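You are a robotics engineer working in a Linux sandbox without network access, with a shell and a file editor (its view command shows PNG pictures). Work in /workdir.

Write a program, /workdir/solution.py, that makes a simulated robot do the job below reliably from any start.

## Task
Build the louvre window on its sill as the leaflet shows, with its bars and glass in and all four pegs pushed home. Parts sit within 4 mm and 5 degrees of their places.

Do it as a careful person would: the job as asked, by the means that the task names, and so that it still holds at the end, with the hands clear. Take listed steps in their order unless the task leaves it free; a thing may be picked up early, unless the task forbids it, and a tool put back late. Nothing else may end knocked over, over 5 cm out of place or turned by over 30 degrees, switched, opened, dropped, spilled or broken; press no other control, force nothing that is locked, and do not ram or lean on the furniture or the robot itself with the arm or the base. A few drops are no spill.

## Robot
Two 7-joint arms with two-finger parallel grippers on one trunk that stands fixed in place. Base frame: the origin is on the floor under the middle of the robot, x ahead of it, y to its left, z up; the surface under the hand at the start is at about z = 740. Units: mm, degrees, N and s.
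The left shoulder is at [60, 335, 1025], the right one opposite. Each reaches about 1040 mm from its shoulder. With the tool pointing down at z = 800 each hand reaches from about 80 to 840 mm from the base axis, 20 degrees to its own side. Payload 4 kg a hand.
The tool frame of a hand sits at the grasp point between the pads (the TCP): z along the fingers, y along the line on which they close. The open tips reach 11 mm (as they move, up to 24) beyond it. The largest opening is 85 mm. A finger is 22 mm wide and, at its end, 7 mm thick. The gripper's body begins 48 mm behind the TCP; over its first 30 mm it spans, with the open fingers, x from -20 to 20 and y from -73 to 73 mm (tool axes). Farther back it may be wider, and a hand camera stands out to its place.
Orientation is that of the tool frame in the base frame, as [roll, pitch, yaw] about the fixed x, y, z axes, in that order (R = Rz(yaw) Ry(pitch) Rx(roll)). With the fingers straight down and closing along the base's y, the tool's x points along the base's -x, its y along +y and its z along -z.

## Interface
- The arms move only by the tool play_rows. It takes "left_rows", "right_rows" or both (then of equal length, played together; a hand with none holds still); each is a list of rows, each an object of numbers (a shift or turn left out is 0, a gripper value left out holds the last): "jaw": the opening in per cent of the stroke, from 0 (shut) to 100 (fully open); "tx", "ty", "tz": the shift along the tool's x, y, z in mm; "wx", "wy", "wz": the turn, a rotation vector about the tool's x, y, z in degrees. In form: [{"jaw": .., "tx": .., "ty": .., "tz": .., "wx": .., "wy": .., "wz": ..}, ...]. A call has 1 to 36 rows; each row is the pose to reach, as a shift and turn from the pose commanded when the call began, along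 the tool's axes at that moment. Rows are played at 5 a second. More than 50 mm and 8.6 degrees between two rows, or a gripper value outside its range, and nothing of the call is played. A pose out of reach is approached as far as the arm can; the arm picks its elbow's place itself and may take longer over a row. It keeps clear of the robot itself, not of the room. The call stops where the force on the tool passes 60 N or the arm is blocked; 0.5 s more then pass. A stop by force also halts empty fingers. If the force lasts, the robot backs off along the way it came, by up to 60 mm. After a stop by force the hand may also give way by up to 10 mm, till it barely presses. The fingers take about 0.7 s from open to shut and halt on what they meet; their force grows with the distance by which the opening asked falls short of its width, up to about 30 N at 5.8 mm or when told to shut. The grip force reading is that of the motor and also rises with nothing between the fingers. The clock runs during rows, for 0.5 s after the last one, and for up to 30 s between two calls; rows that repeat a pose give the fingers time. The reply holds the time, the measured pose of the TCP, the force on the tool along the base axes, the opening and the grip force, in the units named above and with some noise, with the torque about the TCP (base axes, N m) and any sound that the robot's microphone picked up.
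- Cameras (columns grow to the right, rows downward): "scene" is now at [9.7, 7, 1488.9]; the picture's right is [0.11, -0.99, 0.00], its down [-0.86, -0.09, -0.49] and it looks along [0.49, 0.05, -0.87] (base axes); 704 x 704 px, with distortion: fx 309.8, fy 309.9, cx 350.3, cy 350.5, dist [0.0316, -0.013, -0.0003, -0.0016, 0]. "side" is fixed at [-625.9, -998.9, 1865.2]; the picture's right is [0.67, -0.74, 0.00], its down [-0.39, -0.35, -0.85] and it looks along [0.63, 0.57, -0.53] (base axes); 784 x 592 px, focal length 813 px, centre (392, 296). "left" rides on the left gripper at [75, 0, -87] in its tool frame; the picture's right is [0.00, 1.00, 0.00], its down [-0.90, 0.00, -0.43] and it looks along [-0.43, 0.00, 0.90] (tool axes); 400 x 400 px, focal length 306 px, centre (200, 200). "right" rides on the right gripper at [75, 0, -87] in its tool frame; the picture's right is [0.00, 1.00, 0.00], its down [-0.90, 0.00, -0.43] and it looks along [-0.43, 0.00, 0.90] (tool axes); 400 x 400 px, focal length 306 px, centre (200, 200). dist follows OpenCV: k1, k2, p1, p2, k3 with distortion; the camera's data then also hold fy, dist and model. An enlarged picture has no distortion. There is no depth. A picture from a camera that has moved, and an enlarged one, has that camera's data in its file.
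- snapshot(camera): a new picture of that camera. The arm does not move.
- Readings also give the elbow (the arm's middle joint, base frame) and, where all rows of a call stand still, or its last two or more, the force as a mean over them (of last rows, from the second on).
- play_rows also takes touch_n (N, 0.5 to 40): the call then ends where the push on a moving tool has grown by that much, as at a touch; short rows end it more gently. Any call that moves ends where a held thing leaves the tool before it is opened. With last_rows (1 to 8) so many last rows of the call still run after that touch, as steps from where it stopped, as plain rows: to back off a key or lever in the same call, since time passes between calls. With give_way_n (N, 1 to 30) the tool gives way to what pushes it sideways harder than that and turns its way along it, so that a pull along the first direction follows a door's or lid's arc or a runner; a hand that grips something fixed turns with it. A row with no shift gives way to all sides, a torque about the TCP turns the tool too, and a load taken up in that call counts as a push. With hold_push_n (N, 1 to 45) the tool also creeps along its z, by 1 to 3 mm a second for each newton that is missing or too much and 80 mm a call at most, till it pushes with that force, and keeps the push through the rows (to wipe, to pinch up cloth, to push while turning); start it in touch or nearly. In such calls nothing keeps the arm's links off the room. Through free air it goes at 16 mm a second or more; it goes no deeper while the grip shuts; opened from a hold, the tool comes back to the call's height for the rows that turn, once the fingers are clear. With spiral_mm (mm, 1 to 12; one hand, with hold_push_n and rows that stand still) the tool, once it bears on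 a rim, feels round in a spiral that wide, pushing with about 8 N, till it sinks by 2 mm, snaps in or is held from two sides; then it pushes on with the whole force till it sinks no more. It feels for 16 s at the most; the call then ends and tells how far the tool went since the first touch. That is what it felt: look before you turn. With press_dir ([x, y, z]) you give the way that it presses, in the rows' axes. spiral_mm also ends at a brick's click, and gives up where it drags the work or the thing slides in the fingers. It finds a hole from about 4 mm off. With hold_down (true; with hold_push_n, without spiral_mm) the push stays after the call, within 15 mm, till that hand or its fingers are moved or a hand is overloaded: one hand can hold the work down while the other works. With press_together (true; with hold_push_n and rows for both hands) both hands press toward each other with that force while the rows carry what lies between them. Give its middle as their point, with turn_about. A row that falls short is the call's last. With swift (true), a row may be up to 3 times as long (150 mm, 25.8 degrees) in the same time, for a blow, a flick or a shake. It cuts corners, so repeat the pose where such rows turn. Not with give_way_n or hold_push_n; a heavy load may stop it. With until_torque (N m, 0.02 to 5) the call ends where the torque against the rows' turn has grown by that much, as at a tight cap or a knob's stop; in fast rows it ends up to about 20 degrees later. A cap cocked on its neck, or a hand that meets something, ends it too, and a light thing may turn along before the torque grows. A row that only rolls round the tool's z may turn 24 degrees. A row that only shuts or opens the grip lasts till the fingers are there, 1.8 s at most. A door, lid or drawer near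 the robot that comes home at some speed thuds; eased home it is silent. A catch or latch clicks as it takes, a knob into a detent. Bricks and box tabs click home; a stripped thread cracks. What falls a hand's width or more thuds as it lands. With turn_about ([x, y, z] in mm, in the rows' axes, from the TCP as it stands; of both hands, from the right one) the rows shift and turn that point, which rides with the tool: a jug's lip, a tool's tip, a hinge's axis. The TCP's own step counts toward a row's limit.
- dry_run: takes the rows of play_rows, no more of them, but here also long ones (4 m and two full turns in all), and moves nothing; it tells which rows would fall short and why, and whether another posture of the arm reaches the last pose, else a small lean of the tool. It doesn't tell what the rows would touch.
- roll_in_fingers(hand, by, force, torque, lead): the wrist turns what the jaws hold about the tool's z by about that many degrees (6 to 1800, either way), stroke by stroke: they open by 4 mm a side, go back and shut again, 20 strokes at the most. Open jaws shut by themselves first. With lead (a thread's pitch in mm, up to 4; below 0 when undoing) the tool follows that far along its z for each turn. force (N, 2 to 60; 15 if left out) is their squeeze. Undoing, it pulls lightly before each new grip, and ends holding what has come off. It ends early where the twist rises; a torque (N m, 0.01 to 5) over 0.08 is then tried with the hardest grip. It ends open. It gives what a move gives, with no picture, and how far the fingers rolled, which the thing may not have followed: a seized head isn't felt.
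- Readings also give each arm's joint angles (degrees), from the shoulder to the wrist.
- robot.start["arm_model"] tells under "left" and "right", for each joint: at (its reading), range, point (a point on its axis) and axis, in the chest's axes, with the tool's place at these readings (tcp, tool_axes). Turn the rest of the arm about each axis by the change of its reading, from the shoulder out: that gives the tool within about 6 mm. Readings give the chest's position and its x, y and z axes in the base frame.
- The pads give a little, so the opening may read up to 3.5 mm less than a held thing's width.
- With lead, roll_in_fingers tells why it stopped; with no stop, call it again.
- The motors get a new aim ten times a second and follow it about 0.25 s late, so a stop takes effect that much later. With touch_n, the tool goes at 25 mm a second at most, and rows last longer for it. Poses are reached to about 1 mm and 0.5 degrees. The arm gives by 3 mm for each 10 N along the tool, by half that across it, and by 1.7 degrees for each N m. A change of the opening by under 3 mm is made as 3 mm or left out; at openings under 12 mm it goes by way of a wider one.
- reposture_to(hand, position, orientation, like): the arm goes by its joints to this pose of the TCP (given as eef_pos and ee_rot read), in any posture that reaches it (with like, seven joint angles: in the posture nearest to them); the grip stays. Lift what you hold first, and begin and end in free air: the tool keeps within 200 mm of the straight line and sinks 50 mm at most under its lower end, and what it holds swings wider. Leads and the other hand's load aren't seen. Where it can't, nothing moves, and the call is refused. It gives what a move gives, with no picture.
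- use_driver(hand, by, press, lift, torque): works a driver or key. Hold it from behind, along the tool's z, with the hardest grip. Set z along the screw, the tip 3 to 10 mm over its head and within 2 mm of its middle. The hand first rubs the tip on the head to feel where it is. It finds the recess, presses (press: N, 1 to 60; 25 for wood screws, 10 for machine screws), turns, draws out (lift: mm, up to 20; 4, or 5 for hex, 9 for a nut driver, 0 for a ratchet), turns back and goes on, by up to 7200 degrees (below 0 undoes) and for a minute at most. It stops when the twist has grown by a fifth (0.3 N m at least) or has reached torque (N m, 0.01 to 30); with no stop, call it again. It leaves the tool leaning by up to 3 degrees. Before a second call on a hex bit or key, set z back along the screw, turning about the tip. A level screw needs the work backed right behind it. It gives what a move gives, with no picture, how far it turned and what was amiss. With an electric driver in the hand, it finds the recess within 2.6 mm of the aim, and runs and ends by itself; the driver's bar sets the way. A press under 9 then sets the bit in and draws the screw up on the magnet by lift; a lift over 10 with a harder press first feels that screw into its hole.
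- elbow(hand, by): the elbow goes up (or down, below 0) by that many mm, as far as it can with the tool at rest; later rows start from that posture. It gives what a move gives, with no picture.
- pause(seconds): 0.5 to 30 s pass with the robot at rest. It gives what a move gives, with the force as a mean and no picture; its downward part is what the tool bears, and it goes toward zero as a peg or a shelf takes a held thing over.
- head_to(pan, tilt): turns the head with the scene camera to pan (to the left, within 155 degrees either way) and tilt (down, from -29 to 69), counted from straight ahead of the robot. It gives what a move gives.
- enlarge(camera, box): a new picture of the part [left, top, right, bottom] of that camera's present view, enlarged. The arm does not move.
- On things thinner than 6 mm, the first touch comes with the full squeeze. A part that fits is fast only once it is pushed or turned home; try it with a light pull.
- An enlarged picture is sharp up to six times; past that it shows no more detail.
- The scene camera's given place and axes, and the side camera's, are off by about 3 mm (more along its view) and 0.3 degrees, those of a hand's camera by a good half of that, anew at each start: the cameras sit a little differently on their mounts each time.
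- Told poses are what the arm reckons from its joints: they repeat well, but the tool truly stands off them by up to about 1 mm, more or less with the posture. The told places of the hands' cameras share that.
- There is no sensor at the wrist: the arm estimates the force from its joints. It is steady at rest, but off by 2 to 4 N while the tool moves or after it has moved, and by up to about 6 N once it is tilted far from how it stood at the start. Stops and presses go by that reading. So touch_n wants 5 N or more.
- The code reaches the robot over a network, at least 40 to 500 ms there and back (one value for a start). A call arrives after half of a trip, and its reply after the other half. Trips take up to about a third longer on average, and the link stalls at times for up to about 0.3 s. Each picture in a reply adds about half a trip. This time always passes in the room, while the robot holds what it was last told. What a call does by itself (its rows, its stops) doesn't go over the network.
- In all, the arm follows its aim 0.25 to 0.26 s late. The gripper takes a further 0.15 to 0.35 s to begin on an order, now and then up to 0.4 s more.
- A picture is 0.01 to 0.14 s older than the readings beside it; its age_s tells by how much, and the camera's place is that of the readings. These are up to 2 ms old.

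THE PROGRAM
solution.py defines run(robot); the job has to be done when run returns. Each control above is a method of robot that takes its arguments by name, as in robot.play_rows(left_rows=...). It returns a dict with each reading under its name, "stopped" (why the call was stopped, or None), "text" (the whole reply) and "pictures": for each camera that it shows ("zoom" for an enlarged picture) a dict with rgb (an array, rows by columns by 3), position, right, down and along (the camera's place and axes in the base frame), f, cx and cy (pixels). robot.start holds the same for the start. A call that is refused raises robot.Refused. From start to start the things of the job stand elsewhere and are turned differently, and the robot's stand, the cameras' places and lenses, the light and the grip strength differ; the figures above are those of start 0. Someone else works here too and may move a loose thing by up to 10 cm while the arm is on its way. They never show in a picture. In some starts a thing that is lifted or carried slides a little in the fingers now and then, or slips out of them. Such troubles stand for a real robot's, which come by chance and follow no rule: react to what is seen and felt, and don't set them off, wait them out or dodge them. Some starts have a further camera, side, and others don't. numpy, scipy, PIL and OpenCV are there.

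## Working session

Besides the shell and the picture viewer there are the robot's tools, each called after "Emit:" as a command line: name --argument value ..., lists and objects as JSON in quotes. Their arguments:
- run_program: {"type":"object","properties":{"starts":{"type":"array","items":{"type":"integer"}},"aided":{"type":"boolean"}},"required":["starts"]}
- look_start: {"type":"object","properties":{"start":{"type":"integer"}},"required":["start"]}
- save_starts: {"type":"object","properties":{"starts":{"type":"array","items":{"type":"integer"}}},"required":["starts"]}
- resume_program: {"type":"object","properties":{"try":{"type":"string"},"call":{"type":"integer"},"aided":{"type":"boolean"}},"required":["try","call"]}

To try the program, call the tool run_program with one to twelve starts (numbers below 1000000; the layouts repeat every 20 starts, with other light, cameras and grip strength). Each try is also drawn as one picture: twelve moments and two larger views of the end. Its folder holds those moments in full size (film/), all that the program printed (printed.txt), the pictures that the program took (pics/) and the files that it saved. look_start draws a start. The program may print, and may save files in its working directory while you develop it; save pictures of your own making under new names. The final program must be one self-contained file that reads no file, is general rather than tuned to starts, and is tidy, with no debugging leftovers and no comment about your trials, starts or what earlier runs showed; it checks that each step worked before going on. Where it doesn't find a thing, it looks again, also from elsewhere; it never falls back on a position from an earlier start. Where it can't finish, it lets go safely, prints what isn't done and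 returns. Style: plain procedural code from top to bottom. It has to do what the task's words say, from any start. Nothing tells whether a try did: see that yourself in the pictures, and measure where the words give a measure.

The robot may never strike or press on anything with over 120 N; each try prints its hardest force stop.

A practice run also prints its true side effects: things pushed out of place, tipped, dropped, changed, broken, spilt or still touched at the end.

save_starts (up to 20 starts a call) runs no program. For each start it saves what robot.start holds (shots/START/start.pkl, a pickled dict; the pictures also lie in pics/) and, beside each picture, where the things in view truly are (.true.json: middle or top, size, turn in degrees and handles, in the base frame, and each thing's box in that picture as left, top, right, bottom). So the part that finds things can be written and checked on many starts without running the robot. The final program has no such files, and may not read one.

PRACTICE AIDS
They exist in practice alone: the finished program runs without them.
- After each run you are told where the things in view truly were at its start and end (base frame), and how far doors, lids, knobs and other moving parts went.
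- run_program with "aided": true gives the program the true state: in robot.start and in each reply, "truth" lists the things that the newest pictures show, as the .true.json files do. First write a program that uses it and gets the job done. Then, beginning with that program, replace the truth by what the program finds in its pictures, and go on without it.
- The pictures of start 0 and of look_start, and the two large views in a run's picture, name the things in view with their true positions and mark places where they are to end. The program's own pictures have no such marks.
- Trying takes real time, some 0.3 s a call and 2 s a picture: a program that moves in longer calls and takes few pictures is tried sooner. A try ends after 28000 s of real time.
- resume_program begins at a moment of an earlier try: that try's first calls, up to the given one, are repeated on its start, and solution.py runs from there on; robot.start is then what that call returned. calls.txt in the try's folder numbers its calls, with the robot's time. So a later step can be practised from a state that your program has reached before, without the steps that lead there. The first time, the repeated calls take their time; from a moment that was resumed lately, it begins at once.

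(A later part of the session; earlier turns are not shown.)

Emit:
run_program --starts '[162,163,164,165,166,167,168,169,172,173,175,201]'

```text
start 162: the program ran to its end; ended at 1286 s after 641 calls; force stops 0; side effects: none; picture: runs/092_start162/film.png
truly, at the start (base frame, mm): window sill middle [553.0, 41.0, 760.0], turned -85.0 degrees; left jamb middle [520.0, 292.0, 885.0], turned -79.0 degrees; right jamb middle [636.0, 327.0, 885.0], turned -79.0 degrees; burglar bar middle [484.0, -208.0, 875.0], turned -92.0 degrees; burglar bar middle [527.0, -204.0, 875.0], turned -92.0 degrees; burglar bar middle [568.0, -211.0, 875.0], turned -92.0 degrees; burglar bar middle [610.0, -207.0, 875.0], turned -92.0 degrees; burglar bar middle [651.0, -214.0, 875.0], turned -92.0 degrees; glass blade middle [625.0, 514.0, 788.0], turned 13.0 degrees; glass blade middle [633.0, 479.0, 788.0], turned 13.0 degrees; glass blade middle [641.0, 443.0, 788.0], turned 13.0 degrees; head rail middle [384.0, 75.0, 756.0], turned -99.0 degrees; frame peg middle [501.0, -340.0, 763.0], turned -66.0 degrees; frame peg middle [515.0, -369.0, 763.0], turned -66.0 degrees; frame peg middle [528.0, -398.0, 763.0], turned -66.0 degrees; frame peg middle [541.0, -427.0, 763.0], turned -66.0 degrees
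truly, at the end (base frame, mm): window sill middle [555.0, 42.0, 760.0], turned -84.0 degrees; left jamb middle [507.0, 170.0, 885.0], turned -83.0 degrees; right jamb middle [537.0, -94.0, 885.0], turned -84.0 degrees; burglar bar middle [532.0, 128.0, 877.0], turned -83.0 degrees; burglar bar middle [537.0, 84.0, 877.0], turned -84.0 degrees; burglar bar middle [542.0, 40.0, 877.0], turned -84.0 degrees; burglar bar middle [547.0, -3.0, 877.0], turned -83.0 degrees; burglar bar middle [552.0, -48.0, 877.0], turned -83.0 degrees; glass blade middle [510.0, 38.0, 951.0], turned -84.0 degrees; glass blade middle [510.0, 37.0, 885.0], turned -84.0 degrees; glass blade middle [510.0, 37.0, 819.0], turned -84.0 degrees; head rail middle [523.0, 39.0, 1006.0], turned -83.0 degrees; frame peg middle [527.0, -101.0, 1004.0], turned -85.0 degrees; frame peg middle [495.0, 176.0, 1004.0], turned -85.0 degrees; frame peg middle [525.0, -101.0, 765.0], turned -85.0 degrees; frame peg middle [495.0, 174.0, 765.0], turned -84.0 degrees
The window is built.

start 163: the program ran to its end; ended at 1145 s after 636 calls; force stops 0; side effects: none; picture: runs/092_start163/film.png
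truly, at the start (base frame, mm): window sill middle [591.0, 38.0, 760.0], turned -87.0 degrees; left jamb middle [511.0, 289.0, 885.0], turned -81.0 degrees; right jamb middle [627.0, 320.0, 885.0], turned -81.0 degrees; burglar bar middle [436.0, -212.0, 875.0], turned -90.0 degrees; burglar bar middle [479.0, -207.0, 875.0], turned -90.0 degrees; burglar bar middle [520.0, -212.0, 875.0], turned -90.0 degrees; burglar bar middle [563.0, -207.0, 875.0], turned -90.0 degrees; burglar bar middle [604.0, -212.0, 875.0], turned -90.0 degrees; glass blade middle [559.0, 524.0, 788.0], turned -1.0 degrees; glass blade middle [558.0, 488.0, 788.0], turned -1.0 degrees; glass blade middle [557.0, 452.0, 788.0], turned -1.0 degrees; head rail middle [372.0, 63.0, 756.0], turned -87.0 degrees; frame peg middle [464.0, -300.0, 763.0], turned -70.0 degrees; frame peg middle [476.0, -330.0, 763.0], turned -70.0 degrees; frame peg middle [487.0, -360.0, 763.0], turned -70.0 degrees; frame peg middle [498.0, -390.0, 763.0], turned -70.0 degrees
truly, at the end (base frame, mm): window sill middle [594.0, 39.0, 760.0], turned -87.0 degrees; left jamb middle [553.0, 170.0, 885.0], turned -87.0 degrees; right jamb middle [568.0, -94.0, 885.0], turned -86.0 degrees; burglar bar middle [576.0, 127.0, 877.0], turned -96.0 degrees; burglar bar middle [578.0, 83.0, 877.0], turned -86.0 degrees; burglar bar middle [581.0, 39.0, 877.0], turned -87.0 degrees; burglar bar middle [583.0, -6.0, 877.0], turned -87.0 degrees; burglar bar middle [586.0, -49.0, 877.0], turned -87.0 degrees; glass blade middle [548.0, 38.0, 951.0], turned -87.0 degrees; glass blade middle [548.0, 37.0, 885.0], turned -87.0 degrees; glass blade middle [548.0, 37.0, 819.0], turned -87.0 degrees; head rail middle [561.0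, 38.0, 1006.0], turned -87.0 degrees; frame peg middle [557.0, -101.0, 1005.0], turned -88.0 degrees; frame peg middle [540.0, 177.0, 1005.0], turned -88.0 degrees; frame peg middle [556.0, -101.0, 765.0], turned -87.0 degrees; frame peg middle [541.0, 176.0, 765.0], turned -88.0 degrees
Trouble: the bar slipped out of the fingers.
The window is built.

start 164: the program ran to its end; ended at 162 s after 100 calls; force stops 0; side effects: none; picture: runs/092_start164/film.png
truly, at the start (base frame, mm): window sill middle [567.0, 55.0, 760.0], turned -82.0 degrees; left jamb middle [469.0, 319.0, 885.0], turned -91.0 degrees; right jamb middle [589.0, 330.0, 885.0], turned -91.0 degrees; burglar bar middle [378.0, -223.0, 875.0], turned -90.0 degrees; burglar bar middle [421.0, -218.0, 875.0], turned -90.0 degrees; burglar bar middle [462.0, -223.0, 875.0], turned -90.0 degrees; burglar bar middle [505.0, -217.0, 875.0], turned -90.0 degrees; burglar bar middle [546.0, -222.0, 875.0], turned -90.0 degrees; glass blade middle [535.0, 483.0, 788.0], turned 3.0 degrees; glass blade middle [537.0, 447.0, 788.0], turned 3.0 degrees; glass blade middle [539.0, 411.0, 788.0], turned 3.0 degrees; head rail middle [405.0, 76.0, 756.0], turned -95.0 degrees; frame peg middle [624.0, -243.0, 763.0], turned -88.0 degrees; frame peg middle [625.0, -275.0, 763.0], turned -88.0 degrees; frame peg middle [626.0, -307.0, 763.0], turned -88.0 degrees; frame peg middle [627.0, -339.0, 763.0], turned -88.0 degrees
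truly, at the end (base frame, mm): window sill middle [567.0, 55.0, 760.0], turned -82.0 degrees; left jamb middle [469.0, 319.0, 885.0], turned -91.0 degrees; right jamb middle [589.0, 330.0, 885.0], turned -91.0 degrees; burglar bar middle [378.0, -223.0, 875.0], turned -90.0 degrees; burglar bar middle [421.0, -218.0, 875.0], turned -90.0 degrees; burglar bar middle [462.0, -223.0, 875.0], turned -90.0 degrees; burglar bar middle [505.0, -217.0, 875.0], turned -90.0 degrees; burglar bar middle [546.0, -222.0, 875.0], turned -90.0 degrees; glass blade middle [535.0, 483.0, 788.0], turned 3.0 degrees; glass blade middle [537.0, 447.0, 788.0], turned 3.0 degrees; glass blade middle [539.0, 411.0, 788.0], turned 3.0 degrees; head rail middle [405.0, 76.0, 756.0], turned -95.0 degrees; frame peg middle [624.0, -243.0, 763.0], turned -88.0 degrees; frame peg middle [625.0, -275.0, 763.0], turned -88.0 degrees; frame peg middle [626.0, -307.0, 763.0], turned -88.0 degrees; frame peg middle [627.0, -339.0, 763.0], turned -88.0 degrees
Stopping, as the cameras do not agree on where the things are.
Not in place: head rail, bar, bar, bar, bar, bar, jamb, jamb, glass blade, glass blade, glass blade, peg, peg, peg, peg.

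start 165: the program ran to its end; ended at 1121 s after 676 calls; force stops 0; side effects: none; picture: runs/092_start165/film.png
truly, at the start (base frame, mm): window sill middle [527.0, 60.0, 760.0], turned -91.0 degrees; left jamb middle [446.0, 320.0, 885.0], turned -88.0 degrees; right jamb middle [566.0, 337.0, 885.0], turned -88.0 degrees; burglar bar middle [465.0, -203.0, 875.0], turned -97.0 degrees; burglar bar middle [508.0, -202.0, 875.0], turned -97.0 degrees; burglar bar middle [549.0, -212.0, 875.0], turned -97.0 degrees; burglar bar middle [592.0, -212.0, 875.0], turned -97.0 degrees; burglar bar middle [632.0, -222.0, 875.0], turned -97.0 degrees; glass blade middle [566.0, 496.0, 788.0], turned -5.0 degrees; glass blade middle [563.0, 460.0, 788.0], turned -5.0 degrees; glass blade middle [560.0, 424.0, 788.0], turned -5.0 degrees; head rail middle [373.0, 46.0, 756.0], turned -90.0 degrees; frame peg middle [644.0, -307.0, 763.0], turned -106.0 degrees; frame peg middle [636.0, -337.0, 763.0], turned -106.0 degrees; frame peg middle [627.0, -368.0, 763.0], turned -106.0 degrees; frame peg middle [618.0, -399.0, 763.0], turned -106.0 degrees
truly, at the end (base frame, mm): window sill middle [530.0, 60.0, 760.0], turned -90.0 degrees; left jamb middle [496.0, 193.0, 885.0], turned -90.0 degrees; right jamb middle [497.0, -72.0, 885.0], turned -90.0 degrees; burglar bar middle [516.0, 148.0, 877.0], turned -89.0 degrees; burglar bar middle [517.0, 104.0, 877.0], turned -90.0 degrees; burglar bar middle [517.0, 60.0, 877.0], turned -90.0 degrees; burglar bar middle [517.0, 17.0, 877.0], turned -89.0 degrees; burglar bar middle [517.0, -28.0, 877.0], turned -91.0 degrees; glass blade middle [484.0, 61.0, 951.0], turned -90.0 degrees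; glass blade middle [484.0, 62.0, 885.0], turned -90.0 degrees; glass blade middle [484.0, 61.0, 819.0], turned -90.0 degrees; head rail middle [498.0, 61.0, 1006.0], turned -90.0 degrees; frame peg middle [486.0, -77.0, 1004.0], turned -90.0 degrees; frame peg middle [485.0, 201.0, 1005.0], turned -91.0 degrees; frame peg middle [485.0, -78.0, 765.0], turned -89.0 degrees; frame peg middle [484.0, 199.0, 765.0], turned -91.0 degrees
The window is built.

start 166: the program ran to its end; ended at 1167 s after 683 calls; force stops 0; side effects: none; picture: runs/092_start166/film.png
truly, at the start (base frame, mm): window sill middle [592.0, 39.0, 760.0], turned -92.0 degrees; left jamb middle [459.0, 322.0, 885.0], turned -93.0 degrees; right jamb middle [580.0, 328.0, 885.0], turned -93.0 degrees; burglar bar middle [455.0, -211.0, 875.0], turned -89.0 degrees; burglar bar middle [497.0, -204.0, 875.0], turned -89.0 degrees; burglar bar middle [539.0, -209.0, 875.0], turned -89.0 degrees; burglar bar middle [581.0, -202.0, 875.0], turned -89.0 degrees; burglar bar middle [622.0, -207.0, 875.0], turned -89.0 degrees; glass blade middle [518.0, 525.0, 788.0], turned 22.0 degrees; glass blade middle [531.0, 491.0, 788.0], turned 22.0 degrees; glass blade middle [544.0, 458.0, 788.0], turned 22.0 degrees; head rail middle [371.0, 36.0, 756.0], turned -91.0 degrees; frame peg middle [540.0, -300.0, 763.0], turned -95.0 degrees; frame peg middle [537.0, -332.0, 763.0], turned -95.0 degrees; frame peg middle [534.0, -364.0, 763.0], turned -95.0 degrees; frame peg middle [531.0, -396.0, 763.0], turned -95.0 degrees
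truly, at the end (base frame, mm): window sill middle [595.0, 41.0, 760.0], turned -91.0 degrees; left jamb middle [564.0, 174.0, 885.0], turned -91.0 degrees; right jamb middle [558.0, -91.0, 885.0], turned -91.0 degrees; burglar bar middle [584.0, 129.0, 877.0], turned -91.0 degrees; burglar bar middle [583.0, 85.0, 877.0], turned -91.0 degrees; burglar bar middle [581.0, 41.0, 877.0], turned -91.0 degrees; burglar bar middle [580.0, -3.0, 877.0], turned -92.0 degrees; burglar bar middle [579.0, -47.0, 877.0], turned -91.0 degrees; glass blade middle [549.0, 41.0, 951.0], turned -91.0 degrees; glass blade middle [549.0, 41.0, 885.0], turned -91.0 degrees; glass blade middle [549.0, 41.0, 819.0], turned -91.0 degrees; head rail middle [562.0, 42.0, 1006.0], turned -91.0 degrees; frame peg middle [547.0, -96.0, 1004.0], turned -92.0 degrees; frame peg middle [553.0, 182.0, 1005.0], turned -93.0 degrees; frame peg middle [546.0, -98.0, 765.0], turned -91.0 degrees; frame peg middle [553.0, 180.0, 765.0], turned -91.0 degrees
Trouble: the bar slipped out of the fingers.
The window is built.

start 167: the program ran to its end; ended at 476 s after 166 calls; force stops 0; side effects: none; picture: runs/092_start167/film.png
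truly, at the start (base frame, mm): window sill middle [584.0, 49.0, 760.0], turned -91.0 degrees; left jamb middle [468.0, 301.0, 885.0], turned -84.0 degrees; right jamb middle [586.0, 327.0, 885.0], turned -84.0 degrees; burglar bar middle [375.0, -209.0, 875.0], turned -86.0 degrees; burglar bar middle [418.0, -201.0, 875.0], turned -86.0 degrees; burglar bar middle [459.0, -203.0, 875.0], turned -86.0 degrees; burglar bar middle [501.0, -195.0, 875.0], turned -86.0 degrees; burglar bar middle [543.0, -197.0, 875.0], turned -86.0 degrees; glass blade middle [624.0, 503.0, 788.0], turned 21.0 degrees; glass blade middle [636.0, 470.0, 788.0], turned 21.0 degrees; glass blade middle [649.0, 436.0, 788.0], turned 21.0 degrees; head rail middle [366.0, 47.0, 756.0], turned -92.0 degrees; frame peg middle [421.0, -314.0, 763.0], turned -61.0 degrees; frame peg middle [437.0, -342.0, 763.0], turned -61.0 degrees; frame peg middle [452.0, -370.0, 763.0], turned -61.0 degrees; frame peg middle [468.0, -397.0, 763.0], turned -61.0 degrees
truly, at the end (base frame, mm): window sill middle [584.0, 49.0, 760.0], turned -91.0 degrees; left jamb middle [468.0, 301.0, 885.0], turned -84.0 degrees; right jamb middle [586.0, 327.0, 885.0], turned -84.0 degrees; burglar bar middle [720.0, 145.0, 745.0], turned 156.0 degrees; burglar bar middle [418.0, -201.0, 875.0], turned -86.0 degrees; burglar bar middle [459.0, -203.0, 875.0], turned -86.0 degrees; burglar bar middle [501.0, -195.0, 875.0], turned -86.0 degrees; burglar bar middle [543.0, -197.0, 875.0], turned -86.0 degrees; glass blade middle [624.0, 503.0, 788.0], turned 21.0 degrees; glass blade middle [636.0, 470.0, 788.0], turned 21.0 degrees; glass blade middle [649.0, 436.0, 788.0], turned 21.0 degrees; head rail middle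 [366.0, 47.0, 756.0], turned -92.0 degrees; frame peg middle [421.0, -314.0, 763.0], turned -61.0 degrees; frame peg middle [437.0, -342.0, 763.0], turned -61.0 degrees; frame peg middle [452.0, -370.0, 763.0], turned -61.0 degrees; frame peg middle [468.0, -397.0, 763.0], turned -61.0 degrees
Stopping, as cannot find the bar.
Not in place: head rail, bar, bar, bar, bar, bar, jamb, jamb, glass blade, glass blade, glass blade, peg, peg, peg, peg.

start 168: the program ran to its end; ended at 1229 s after 674 calls; force stops 0; side effects: none; picture: runs/092_start168/film.png
truly, at the start (base frame, mm): window sill middle [574.0, 56.0, 760.0], turned -80.0 degrees; left jamb middle [534.0, 307.0, 885.0], turned -90.0 degrees; right jamb middle [654.0, 320.0, 885.0], turned -90.0 degrees; burglar bar middle [446.0, -201.0, 875.0], turned -96.0 degrees; burglar bar middle [489.0, -201.0, 875.0], turned -96.0 degrees; burglar bar middle [530.0, -210.0, 875.0], turned -96.0 degrees; burglar bar middle [573.0, -210.0, 875.0], turned -96.0 degrees; burglar bar middle [613.0, -220.0, 875.0], turned -96.0 degrees; glass blade middle [530.0, 483.0, 788.0], turned 8.0 degrees; glass blade middle [535.0, 447.0, 788.0], turned 8.0 degrees; glass blade middle [540.0, 412.0, 788.0], turned 8.0 degrees; head rail middle [388.0, 100.0, 756.0], turned -97.0 degrees; frame peg middle [628.0, -304.0, 763.0], turned -110.0 degrees; frame peg middle [617.0, -334.0, 763.0], turned -110.0 degrees; frame peg middle [606.0, -364.0, 763.0], turned -110.0 degrees; frame peg middle [595.0, -394.0, 763.0], turned -110.0 degrees
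truly, at the end (base frame, mm): window sill middle [576.0, 58.0, 760.0], turned -79.0 degrees; left jamb middle [518.0, 182.0, 885.0], turned -79.0 degrees; right jamb middle [569.0, -78.0, 885.0], turned -79.0 degrees; burglar bar middle [547.0, 142.0, 877.0], turned -79.0 degrees; burglar bar middle [555.0, 99.0, 877.0], turned -79.0 degrees; burglar bar middle [563.0, 55.0, 877.0], turned -80.0 degrees; burglar bar middle [572.0, 12.0, 877.0], turned -84.0 degrees; burglar bar middle [580.0, -31.0, 877.0], turned -79.0 degrees; glass blade middle [532.0, 48.0, 951.0], turned -79.0 degrees; glass blade middle [532.0, 49.0, 885.0], turned -79.0 degrees; glass blade middle [532.0, 48.0, 819.0], turned -79.0 degrees; head rail middle [544.0, 53.0, 1006.0], turned -79.0 degrees; frame peg middle [559.0, -86.0, 1004.0], turned -79.0 degrees; frame peg middle [505.0, 187.0, 1005.0], turned -80.0 degrees; frame peg middle [558.0, -88.0, 765.0], turned -79.0 degrees; frame peg middle [506.0, 185.0, 765.0], turned -79.0 degrees
The window is built.

start 169: the program ran to its end; ended at 1434 s after 815 calls; force stops 0; side effects: none; picture: runs/092_start169/film.png
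truly, at the start (base frame, mm): window sill middle [564.0, 63.0, 760.0], turned -89.0 degrees; left jamb middle [393.0, 304.0, 885.0], turned -87.0 degrees; right jamb middle [512.0, 324.0, 885.0], turned -87.0 degrees; burglar bar middle [413.0, -215.0, 875.0], turned -87.0 degrees; burglar bar middle [455.0, -207.0, 875.0], turned -87.0 degrees; burglar bar middle [497.0, -210.0, 875.0], turned -87.0 degrees; burglar bar middle [539.0, -202.0, 875.0], turned -87.0 degrees; burglar bar middle [580.0, -205.0, 875.0], turned -87.0 degrees; glass blade middle [518.0, 473.0, 788.0], turned 4.0 degrees; glass blade middle [521.0, 437.0, 788.0], turned 4.0 degrees; glass blade middle [523.0, 401.0, 788.0], turned 4.0 degrees; head rail middle [409.0, 57.0, 756.0], turned -102.0 degrees; frame peg middle [614.0, -327.0, 763.0], turned -68.0 degrees; frame peg middle [626.0, -357.0, 763.0], turned -68.0 degrees; frame peg middle [638.0, -386.0, 763.0], turned -68.0 degrees; frame peg middle [650.0, -416.0, 763.0], turned -68.0 degrees
truly, at the end (base frame, mm): window sill middle [566.0, 64.0, 760.0], turned -88.0 degrees; left jamb middle [529.0, 195.0, 885.0], turned -88.0 degrees; right jamb middle [537.0, -70.0, 885.0], turned -88.0 degrees; burglar bar middle [550.0, 151.0, 877.0], turned -87.0 degrees; burglar bar middle [552.0, 107.0, 877.0], turned -87.0 degrees; burglar bar middle [553.0, 63.0, 877.0], turned -87.0 degrees; burglar bar middle [555.0, 19.0, 877.0], turned -87.0 degrees; burglar bar middle [556.0, -25.0, 877.0], turned -88.0 degrees; glass blade middle [521.0, 63.0, 951.0], turned -88.0 degrees; glass blade middle [521.0, 63.0, 885.0], turned -88.0 degrees; glass blade middle [521.0, 62.0, 819.0], turned -88.0 degrees; head rail middle [534.0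, 63.0, 1006.0], turned -88.0 degrees; frame peg middle [526.0, -75.0, 1004.0], turned -88.0 degrees; frame peg middle [518.0, 203.0, 1004.0], turned -88.0 degrees; frame peg middle [525.0, -76.0, 765.0], turned -88.0 degrees; frame peg middle [517.0, 201.0, 765.0], turned -90.0 degrees
The window is built.

start 172: the program ran to its end; ended at 1127 s after 668 calls; force stops 0; side effects: none; picture: runs/092_start172/film.png
truly, at the start (base frame, mm): window sill middle [541.0, 48.0, 760.0], turned -90.0 degrees; left jamb middle [442.0, 290.0, 885.0], turned -93.0 degrees; right jamb middle [562.0, 298.0, 885.0], turned -93.0 degrees; burglar bar middle [414.0, -208.0, 875.0], turned -96.0 degrees; burglar bar middle [457.0, -207.0, 875.0], turned -96.0 degrees; burglar bar middle [497.0, -216.0, 875.0], turned -96.0 degrees; burglar bar middle [540.0, -215.0, 875.0], turned -96.0 degrees; burglar bar middle [581.0, -224.0, 875.0], turned -96.0 degrees; glass blade middle [528.0, 522.0, 788.0], turned -21.0 degrees; glass blade middle [515.0, 488.0, 788.0], turned -21.0 degrees; glass blade middle [503.0, 455.0, 788.0], turned -21.0 degrees; head rail middle [381.0, 44.0, 756.0], turned -88.0 degrees; frame peg middle [629.0, -301.0, 763.0], turned -113.0 degrees; frame peg middle [617.0, -330.0, 763.0], turned -113.0 degrees; frame peg middle [604.0, -360.0, 763.0], turned -113.0 degrees; frame peg middle [592.0, -389.0, 763.0], turned -113.0 degrees
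truly, at the end (base frame, mm): window sill middle [544.0, 49.0, 760.0], turned -90.0 degrees; left jamb middle [510.0, 181.0, 885.0], turned -90.0 degrees; right jamb middle [511.0, -84.0, 885.0], turned -90.0 degrees; burglar bar middle [531.0, 137.0, 877.0], turned -89.0 degrees; burglar bar middle [531.0, 93.0, 877.0], turned -89.0 degrees; burglar bar middle [531.0, 49.0, 877.0], turned -90.0 degrees; burglar bar middle [531.0, 5.0, 877.0], turned -90.0 degrees; burglar bar middle [531.0, -39.0, 877.0], turned -89.0 degrees; glass blade middle [499.0, 48.0, 951.0], turned -90.0 degrees; glass blade middle [499.0, 48.0, 885.0], turned -90.0 degrees; glass blade middle [499.0, 48.0, 819.0], turned -90.0 degrees; head rail middle [512.0, 49.0, 1006.0], turned -90.0 degrees; frame peg middle [501.0, -89.0, 1005.0], turned -90.0 degrees; frame peg middle [499.0, 188.0, 1005.0], turned -89.0 degrees; frame peg middle [499.0, -90.0, 765.0], turned -91.0 degrees; frame peg middle [499.0, 187.0, 765.0], turned -90.0 degrees
The window is built.

start 173: the program ran to its end; ended at 1292 s after 670 calls; force stops 0; side effects: none; picture: runs/092_start173/film.png
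truly, at the start (base frame, mm): window sill middle [594.0, 41.0, 760.0], turned -91.0 degrees; left jamb middle [491.0, 295.0, 885.0], turned -90.0 degrees; right jamb middle [611.0, 307.0, 885.0], turned -90.0 degrees; burglar bar middle [436.0, -212.0, 875.0], turned -90.0 degrees; burglar bar middle [479.0, -207.0, 875.0], turned -90.0 degrees; burglar bar middle [520.0, -212.0, 875.0], turned -90.0 degrees; burglar bar middle [563.0, -207.0, 875.0], turned -90.0 degrees; burglar bar middle [604.0, -212.0, 875.0], turned -90.0 degrees; glass blade middle [489.0, 482.0, 788.0], turned -20.0 degrees; glass blade middle [477.0, 448.0, 788.0], turned -20.0 degrees; glass blade middle [465.0, 414.0, 788.0], turned -20.0 degrees; head rail middle [383.0, 66.0, 756.0], turned -82.0 degrees; frame peg middle [494.0, -329.0, 763.0], turned -79.0 degrees; frame peg middle [500.0, -361.0, 763.0], turned -79.0 degrees; frame peg middle [506.0, -392.0, 763.0], turned -79.0 degrees; frame peg middle [513.0, -423.0, 763.0], turned -79.0 degrees
truly, at the end (base frame, mm): window sill middle [582.0, 48.0, 760.0], turned -86.0 degrees; left jamb middle [539.0, 178.0, 885.0], turned -86.0 degrees; right jamb middle [558.0, -86.0, 885.0], turned -86.0 degrees; burglar bar middle [562.0, 135.0, 877.0], turned -77.0 degrees; burglar bar middle [566.0, 91.0, 877.0], turned -95.0 degrees; burglar bar middle [569.0, 47.0, 877.0], turned -77.0 degrees; burglar bar middle [572.0, 3.0, 877.0], turned -84.0 degrees; burglar bar middle [575.0, -41.0, 877.0], turned -76.0 degrees; glass blade middle [536.0, 44.0, 951.0], turned -86.0 degrees; glass blade middle [536.0, 45.0, 885.0], turned -86.0 degrees; glass blade middle [536.0, 45.0, 819.0], turned -86.0 degrees; head rail middle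 [549.0, 46.0, 1006.0], turned -86.0 degrees; frame peg middle [548.0, -93.0, 1005.0], turned -87.0 degrees; frame peg middle [526.0, 185.0, 1005.0], turned -86.0 degrees; frame peg middle [547.0, -93.0, 765.0], turned -86.0 degrees; frame peg middle [527.0, 184.0, 765.0], turned -85.0 degrees
The window is built.

start 175: the program ran to its end; ended at 1285 s after 664 calls; force stops 0; side effects: none; picture: runs/092_start175/film.png
truly, at the start (base frame, mm): window sill middle [559.0, 60.0, 760.0], turned -98.0 degrees; left jamb middle [445.0, 321.0, 885.0], turned -96.0 degrees; right jamb middle [566.0, 321.0, 885.0], turned -96.0 degrees; burglar bar middle [396.0, -219.0, 875.0], turned -91.0 degrees; burglar bar middle [439.0, -214.0, 875.0], turned -91.0 degrees; burglar bar middle [480.0, -219.0, 875.0], turned -91.0 degrees; burglar bar middle [523.0, -215.0, 875.0], turned -91.0 degrees; burglar bar middle [564.0, -220.0, 875.0], turned -91.0 degrees; glass blade middle [571.0, 499.0, 788.0], turned -3.0 degrees; glass blade middle [569.0, 463.0, 788.0], turned -3.0 degrees; glass blade middle [567.0, 427.0, 788.0], turned -3.0 degrees; head rail middle [396.0, 74.0, 756.0], turned -82.0 degrees; frame peg middle [620.0, -301.0, 763.0], turned -95.0 degrees; frame peg middle [617.0, -333.0, 763.0], turned -95.0 degrees; frame peg middle [614.0, -365.0, 763.0], turned -95.0 degrees; frame peg middle [611.0, -397.0, 763.0], turned -95.0 degrees
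truly, at the end (base frame, mm): window sill middle [562.0, 59.0, 760.0], turned -98.0 degrees; left jamb middle [546.0, 195.0, 885.0], turned -97.0 degrees; right jamb middle [511.0, -68.0, 885.0], turned -97.0 degrees; burglar bar middle [561.0, 148.0, 877.0], turned -98.0 degrees; burglar bar middle [555.0, 104.0, 877.0], turned -95.0 degrees; burglar bar middle [549.0, 61.0, 877.0], turned -96.0 degrees; burglar bar middle [543.0, 18.0, 877.0], turned -98.0 degrees; burglar bar middle [537.0, -26.0, 877.0], turned -98.0 degrees; glass blade middle [517.0, 66.0, 951.0], turned -98.0 degrees; glass blade middle [517.0, 66.0, 885.0], turned -98.0 degrees; glass blade middle [517.0, 65.0, 819.0], turned -98.0 degrees; head rail middle [530.0, 64.0, 1006.0], turned -97.0 degrees; frame peg middle [500.0, -72.0, 1004.0], turned -99.0 degrees; frame peg middle [535.0, 204.0, 1005.0], turned -99.0 degrees; frame peg middle [499.0, -73.0, 765.0], turned -98.0 degrees; frame peg middle [534.0, 203.0, 765.0], turned -99.0 degrees
The window is built.

start 201: the program ran to its end; ended at 1043 s after 621 calls; force stops 0; side effects: none; picture: runs/092_start201/film.png
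truly, at the start (base frame, mm): window sill middle [602.0, 60.0, 760.0], turned -92.0 degrees; left jamb middle [464.0, 300.0, 885.0], turned -87.0 degrees; right jamb middle [583.0, 319.0, 885.0], turned -87.0 degrees; burglar bar middle [372.0, -192.0, 875.0], turned -99.0 degrees; burglar bar middle [415.0, -193.0, 875.0], turned -99.0 degrees; burglar bar middle [455.0, -205.0, 875.0], turned -99.0 degrees; burglar bar middle [498.0, -206.0, 875.0], turned -99.0 degrees; burglar bar middle [537.0, -217.0, 875.0], turned -99.0 degrees; glass blade middle [488.0, 497.0, 788.0], turned -14.0 degrees; glass blade middle [479.0, 463.0, 788.0], turned -14.0 degrees; glass blade middle [470.0, 428.0, 788.0], turned -14.0 degrees; head rail middle [443.0, 63.0, 756.0], turned -79.0 degrees; frame peg middle [421.0, -322.0, 763.0], turned -117.0 degrees; frame peg middle [407.0, -350.0, 763.0], turned -117.0 degrees; frame peg middle [393.0, -379.0, 763.0], turned -117.0 degrees; frame peg middle [378.0, -407.0, 763.0], turned -117.0 degrees
truly, at the end (base frame, mm): window sill middle [601.0, 66.0, 760.0], turned -93.0 degrees; left jamb middle [575.0, 200.0, 885.0], turned -93.0 degrees; right jamb middle [561.0, -64.0, 885.0], turned -93.0 degrees; burglar bar middle [592.0, 154.0, 877.0], turned -88.0 degrees; burglar bar middle [590.0, 110.0, 877.0], turned -89.0 degrees; burglar bar middle [588.0, 66.0, 877.0], turned -84.0 degrees; burglar bar middle [586.0, 22.0, 877.0], turned -84.0 degrees; burglar bar middle [583.0, -22.0, 877.0], turned -89.0 degrees; glass blade middle [556.0, 68.0, 951.0], turned -93.0 degrees; glass blade middle [556.0, 68.0, 885.0], turned -93.0 degrees; glass blade middle [556.0, 68.0, 819.0], turned -93.0 degrees; head rail middle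 [569.0, 68.0, 1006.0], turned -93.0 degrees; frame peg middle [563.0, 207.0, 765.0], turned -91.0 degrees; frame peg middle [549.0, -70.0, 765.0], turned -92.0 degrees; frame peg middle [563.0, 208.0, 1005.0], turned 98.0 degrees; frame peg middle [550.0, -69.0, 1005.0], turned 87.0 degrees
The window is built.
```

```bash
cd /workdir && cat dev/40_find.py; ls runs/092_start164 runs/092_start164/pics | head -120; cat runs/092_start164/calls.txt | cut -c1-150 | head -110
```

```text
# ---------------------------------------------------------------- finding things

def spot(views, thing, span=(8, 8, 0, 0, 0, 3)):
    """Fits a thing that stands on the table to the views. Tells whether it is there; if not, it keeps its pose."""
    before = thing["pose"]
    there = measure(views, thing, span, ON_TABLE) > 0.55
    note("spot", thing["name"], [v["id"] for v in views], pp(thing["pose"]), fmt(between(before, thing["pose"])), "%.2f" % support(views, thing))  #D
    if not there:
        draw(views, [thing])  #D
        relocate(thing, before)
    return there


def find(thing):
    """Searches the table round a thing with the head's camera and, failing that, with a free hand's."""
    span = (200, 170, 0, 0, 0, 45)
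    park()
    region = [corners(thing) + (x, y, 0) for x in (-span[0], span[0]) for y in (-span[1], span[1])]
    if spot([look("scene", np.vstack(region))], thing, span):
        spot([look("scene", corners(thing), 30)], thing)
        return
    x, y = thing["pose"][:2, 3]
    hand = "left" if y > 0 else "right"
    for ahead in () if laden(hand) else (0, -100, 100):
        travel(hand, shift(x + ahead - 100, y, 1170) @ pointing(0, 15 * SIDE[hand]))
        if spot([look(hand)], thing, span):
            return
    raise Trouble("cannot find the " + thing["name"])


def survey():
    """Finds the sill, the rail and the holders of the other parts, each on its side of the table."""
    sill = new_part("sill", beam_model(124, 370, 40, FRAME_X, (18.8, 28.8), 5.25, -15), shift(550, 30, TABLE + 40))
    rail = new_part("head rail", beam_model(58, 350, 32, 0, (19.6, 29.6), 6.4, -16), shift(450, 30, TABLE + 32))
    rack = new_part("bar rack", block_model(220, 80, 40), shift(520, -220, TABLE + 40))
    block = new_part("peg block", block_model(55, 128, 37), shift(520, -340, TABLE + 37))
    stand = new_part("jamb stand", block_model(220, 80, 40), shift(520, 300, TABLE + 40))
    crate = new_part("rack of glass", model([]), shift(550, 450, TABLE + 10))
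    job.update(sill=sill, rail=rail, rack=rack, block=block, stand=stand)
    job["bars"] = [new_part("bar", bar_model(), shift(42 * k, 0, -32), rack) for k in range(-2, 3)]
    job["jambs"] = [new_part("jamb", jamb_model(side), shift(-60 * side), stand) for side in (-1, 1)]
    job["blades"] = [new_part("glass blade", blade_model(), shift(0, y) @ turn("z", 90), crate) for y in (-36, 0, 36)]
    job["pegs"] = [new_part("peg", peg_model(), shift(-27.5, y, -14), block) for y in (-48, -16, 16, 48)]
    things = [sill, rail, rack, block, stand]
    for thing in things:
        find(thing)
    calibrate(things)
    find(crate)


def calibrate(things):
    """Fits the cameras' mounts, so that all their views agree on the things on the table."""
    sill, rail = things[:2]
    for _ in range(3):
        close = []
        middle = (sill["pose"][:3, 3] + rail["pose"][:3, 3]) / 2
        for hand, side in (("right", -1), ("left", 1)):
            close.append(look(hand))
            for yaw, back, aside, lean in ((-15, 30, 80, 0), (15, 120, 0, 15), (75, 40, 30, 0)):
                move(hand, shift(middle[0] - back, middle[1] + side * aside, CLEAR) @ turn("z", side * yaw) @ pointing(lean))
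                close.append(look(hand))
            park()
        far = [look("scene", np.vstack([corners(thing) for thing in group]), 30) for group in (things[:2], things[2:4], things[4:])]
        if fit_mounts(close, far, things):
            return
        for camera in ("scene",) + HANDS:
            job[camera]["mount"] = np.eye(4)
        for thing in things:
            find(thing)
    raise Trouble("the cameras do not agree on where the things are")


def fit_to_fingers(views):
    """Shifts a hand's camera on its mount until it shows the open fingers where they are."""
    hand, found = views[0]["camera"], []
    fingers, told = {"model": fingers_model(), "pose": np.eye(4)}, job[hand]["on_tool"]
    for x, z in itertools.product((0, -2.5, 2.5), repeat=2):
        own = [{**view, "told": told, "pose": told @ job[hand]["mount"] @ shift(x, 0, z), "arms": []} for view in views]
        mount = fit(own, [(fingers, np.zeros(6))], 2.5, {hand: (3, 3, 3, 0, 0, 0)})[hand]
        found.append((support(own, fingers), mount))
        if found[-1][0] > 0.96:
            break
    job[hand]["mount"] = max(found, key=lambda result: result[0])[1]
    for view in views:
        view["pose"] = view["told"] @ job[hand]["mount"]


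def fit_mounts(close, far, things):
    """Places the things by the hands' views, and the head's camera by the things. Tells whether the views then agree."""
    free = [(thing, ON_TABLE) for thing in things]
    for thing in things:
        search(close, thing, (25, 25, 0, 0, 0, 2))
    for reach in (5.0, 3.0, 2.0):
        for views in (close[:4], close[4:]):
            fit_to_fingers(views)
        for hand, mount in fit(close, free, reach, {hand: (0, 0, 0, 0.3, 0.3, 0.3) for hand in HANDS}).items():
            job[hand]["mount"] = mount
    align(far[0], things[0], (25, 25, 0, 0, 0, 2))
    for view in far:
        view["pose"] = far[0]["pose"]
    for reach in (5.0, 2.0):
        mounts = fit(close + far, free, reach, {"scene": (3, 3, 6, 0.3, 0.3, 0.3)})
    agreement = [support(views, thing) for views in (close[:4], close[4:], far) for thing in things[:2]]
    job["scene"]["mount"] = mounts["scene"]
    for camera in ("scene",) + HANDS: note("mount", camera, pp(job[camera]["mount"]))  #D
    for thing in things: note(thing["name"], pp(thing["pose"]), fmt([support([v], thing) for v in close + far], 2))  #D
    note("agreement", fmt(agreement, 2))  #D
    return min(agreement) > 0.6


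def window_corners():
    """The corners of the room that the window and its pegs take up."""
    return apply(job["sill"]["pose"], [(x, y, z) for x, z in ((62, 0), (-122, -40), (FRAME_X, 245)) for y in (-185, 185)])


def view_window():
    """A picture of the window with the arms out of the way; the sill and a head rail on it are fitted to it."""
    sill, rail = job["sill"], job["rail"]
    for _ in range(2):
        park()
        views = [look("scene", window_corners(), 20)]
        if spot(views, sill):
            if rail["home"]:
                measure(views, rail, (4, 4, 2, 1, 1, 1), (2, 2, 0.3, 0.3, 0.3, 0.5))
            return views
        find(sill)
    raise Trouble("cannot see the sill")


def seat_of(part):
    """Where a part belongs, on the sill or the head rail as that stands now."""
    return part["beam"]["pose"] @ part["seat"]


def inspect(views, part):
    """Looks for a part in its seat, where it then counts as held by the sill. Tells whether it is home."""
    before, found = part["pose"], []
    for out, play in IN_SEAT[part["name"]]:
        part["pose"] = seat_of(part) @ shift(-out)
        found.append((measure_about(views, part, seat_of(part), play, np.array(play) / 2 + 0.3), part["pose"]))
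        if found[-1][0] > 0.95:
            break
    seen, part["pose"] = max(found, key=lambda result: result[0])
    off = between(seat_of(part), part["pose"])
    note("inspect", part["name"], views[0]["id"], fmt(off), fmt([f[0] for f in found], 2), part["name"] == "bar" or "%.2f" % coloured(views[0], part)); draw(views, [job["sill"], part])  #D
    faint = part["name"] in ("peg", "glass blade")
    needed = {"peg": 0.8, "bar": 0.92 if norm((part["pose"] - before)[:3, 3]) > 15 else 0.6}.get(part["name"], 0.6)
    if seen > needed and (not faint or coloured(views[0], part) > 0.55):
        part.update(holder=job["sill"], astray=False, home=max(abs(off[0]), abs(off[1]) - 1, off[2]) < 2.5 and not part.get("loose"))
    else:
        part.update(holder=None, astray=True, home=False, pose=before)
    return part["home"]


def find_rail():
    """Finds the head rail where it lies flat, on the table or on the stand of the jambs."""
    rail = job["rail"]
    pose, rail["astray"] = level(rail["pose"]), True
    for top in sorted((TABLE + 32, TABLE + 72), key=lambda z: abs(z - pose[2, 3])):
        rail["pose"] = raised(pose, top - pose[2, 3])
        if attempt(find, rail):
            rail["astray"] = False
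            return
    raise Trouble("the head rail does not lie flat where it was left")
runs/092_start164:
calls.txt
film
film.png
pics
printed.txt
solution.py

runs/092_start164/pics:
000_left.json
000_left.png
000_right.json
000_right.png
000_scene.json
000_scene.png
000_side.json
000_side.png
004_zoom.json
004_zoom.png
005_zoom.json
005_zoom.png
006_zoom.json
006_zoom.png
007_zoom.json
007_zoom.png
008_zoom.json
008_zoom.png
009_zoom.json
009_zoom.png
011_zoom.json
011_zoom.png
012_zoom.json
012_zoom.png
013_zoom.json
013_zoom.png
014_zoom.json
014_zoom.png
015_zoom.json
015_zoom.png
018_zoom.json
018_zoom.png
021_zoom.json
021_zoom.png
023_zoom.json
023_zoom.png
026_zoom.json
026_zoom.png
028_zoom.json
028_zoom.png
031_zoom.json
031_zoom.png
033_zoom.json
033_zoom.png
036_zoom.json
036_zoom.png
037_zoom.json
037_zoom.png
038_zoom.json
038_zoom.png
039_zoom.json
039_zoom.png
041_zoom.json
041_zoom.png
042_zoom.json
042_zoom.png
043_zoom.json
043_zoom.png
044_zoom.json
044_zoom.png
045_zoom.json
045_zoom.png
047_zoom.json
047_zoom.png
048_zoom.json
048_zoom.png
049_zoom.json
049_zoom.png
050_zoom.json
050_zoom.png
051_zoom.json
051_zoom.png
054_zoom.json
054_zoom.png
056_zoom.json
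056_zoom.png
059_zoom.json
059_zoom.png
061_zoom.json
061_zoom.png
064_zoom.json
064_zoom.png
067_zoom.json
067_zoom.png
069_zoom.json
069_zoom.png
072_zoom.json
072_zoom.png
073_zoom.json
073_zoom.png
074_zoom.json
074_zoom.png
075_zoom.json
075_zoom.png
077_zoom.json
077_zoom.png
078_zoom.json
078_zoom.png
079_zoom.json
079_zoom.png
080_zoom.json
080_zoom.png
081_zoom.json
081_zoom.png
082_zoom.json
082_zoom.png
084_zoom.json
084_zoom.png
085_zoom.json
085_zoom.png
086_zoom.json
1 3.2 s play_rows
2 6.0 s play_rows
3 6.3 s enlarge
4 7.8 s enlarge
5 8.6 s enlarge
6 9.8 s enlarge
7 10.6 s enlarge
8 11.8 s enlarge
9 12.6 s enlarge
10 13.8 s enlarge
11 14.7 s enlarge
12 16.1 s enlarge
13 16.8 s enlarge
14 20.2 s play_rows
15 20.6 s enlarge
16 22.8 s play_rows
17 23.1 s enlarge
18 26.1 s play_rows
19 26.4 s enlarge
20 30.8 s play_rows
21 31.1 s enlarge
22 33.9 s play_rows
23 34.2 s enlarge
24 36.5 s play_rows
25 36.8 s enlarge
26 39.7 s play_rows
27 40.1 s enlarge
28 43.9 s play_rows
29 44.2 s enlarge
30 44.8 s enlarge
31 45.3 s enlarge
32 54.6 s enlarge
33 55.8 s enlarge
34 56.6 s enlarge
35 57.7 s enlarge
36 58.6 s enlarge
37 59.9 s enlarge
38 60.7 s enlarge
39 62.0 s enlarge
40 62.8 s enlarge
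41 64.0 s enlarge
42 64.9 s enlarge
43 68.3 s play_rows
44 68.7 s enlarge
45 70.9 s play_rows
46 71.2 s enlarge
47 74.2 s play_rows
48 74.5 s enlarge
49 78.9 s play_rows
50 79.3 s enlarge
51 81.9 s play_rows
52 82.2 s enlarge
53 84.3 s play_rows
54 84.7 s enlarge
55 87.7 s play_rows
56 88.0 s enlarge
57 91.8 s play_rows
58 92.1 s enlarge
59 92.6 s enlarge
60 93.1 s enlarge
61 102.6 s enlarge
62 103.7 s enlarge
63 104.5 s enlarge
64 105.8 s enlarge
65 106.6 s enlarge
66 107.7 s enlarge
67 108.5 s enlarge
68 109.6 s enlarge
69 110.3 s enlarge
70 111.6 s enlarge
71 112.3 s enlarge
72 115.7 s play_rows
73 116.0 s enlarge
74 118.2 s play_rows
75 118.5 s enlarge
76 121.5 s play_rows
77 121.8 s enlarge
78 126.2 s play_rows
79 126.5 s enlarge
80 129.3 s play_rows
81 129.6 s enlarge
82 131.8 s play_rows
83 132.2 s enlarge
84 135.1 s play_rows
85 135.5 s enlarge
86 139.3 s play_rows
87 142.4 s reposture_to
88 142.7 s enlarge
89 143.2 s enlarge
90 143.7 s enlarge
91 152.6 s enlarge
92 153.8 s enlarge
93 154.5 s enlarge
94 155.6 s enlarge
95 156.4 s enlarge
96 157.5 s enlarge
97 158.2 s enlarge
98 159.4 s enlarge
99 160.2 s enlarge
100 161.3 s enlarge
```

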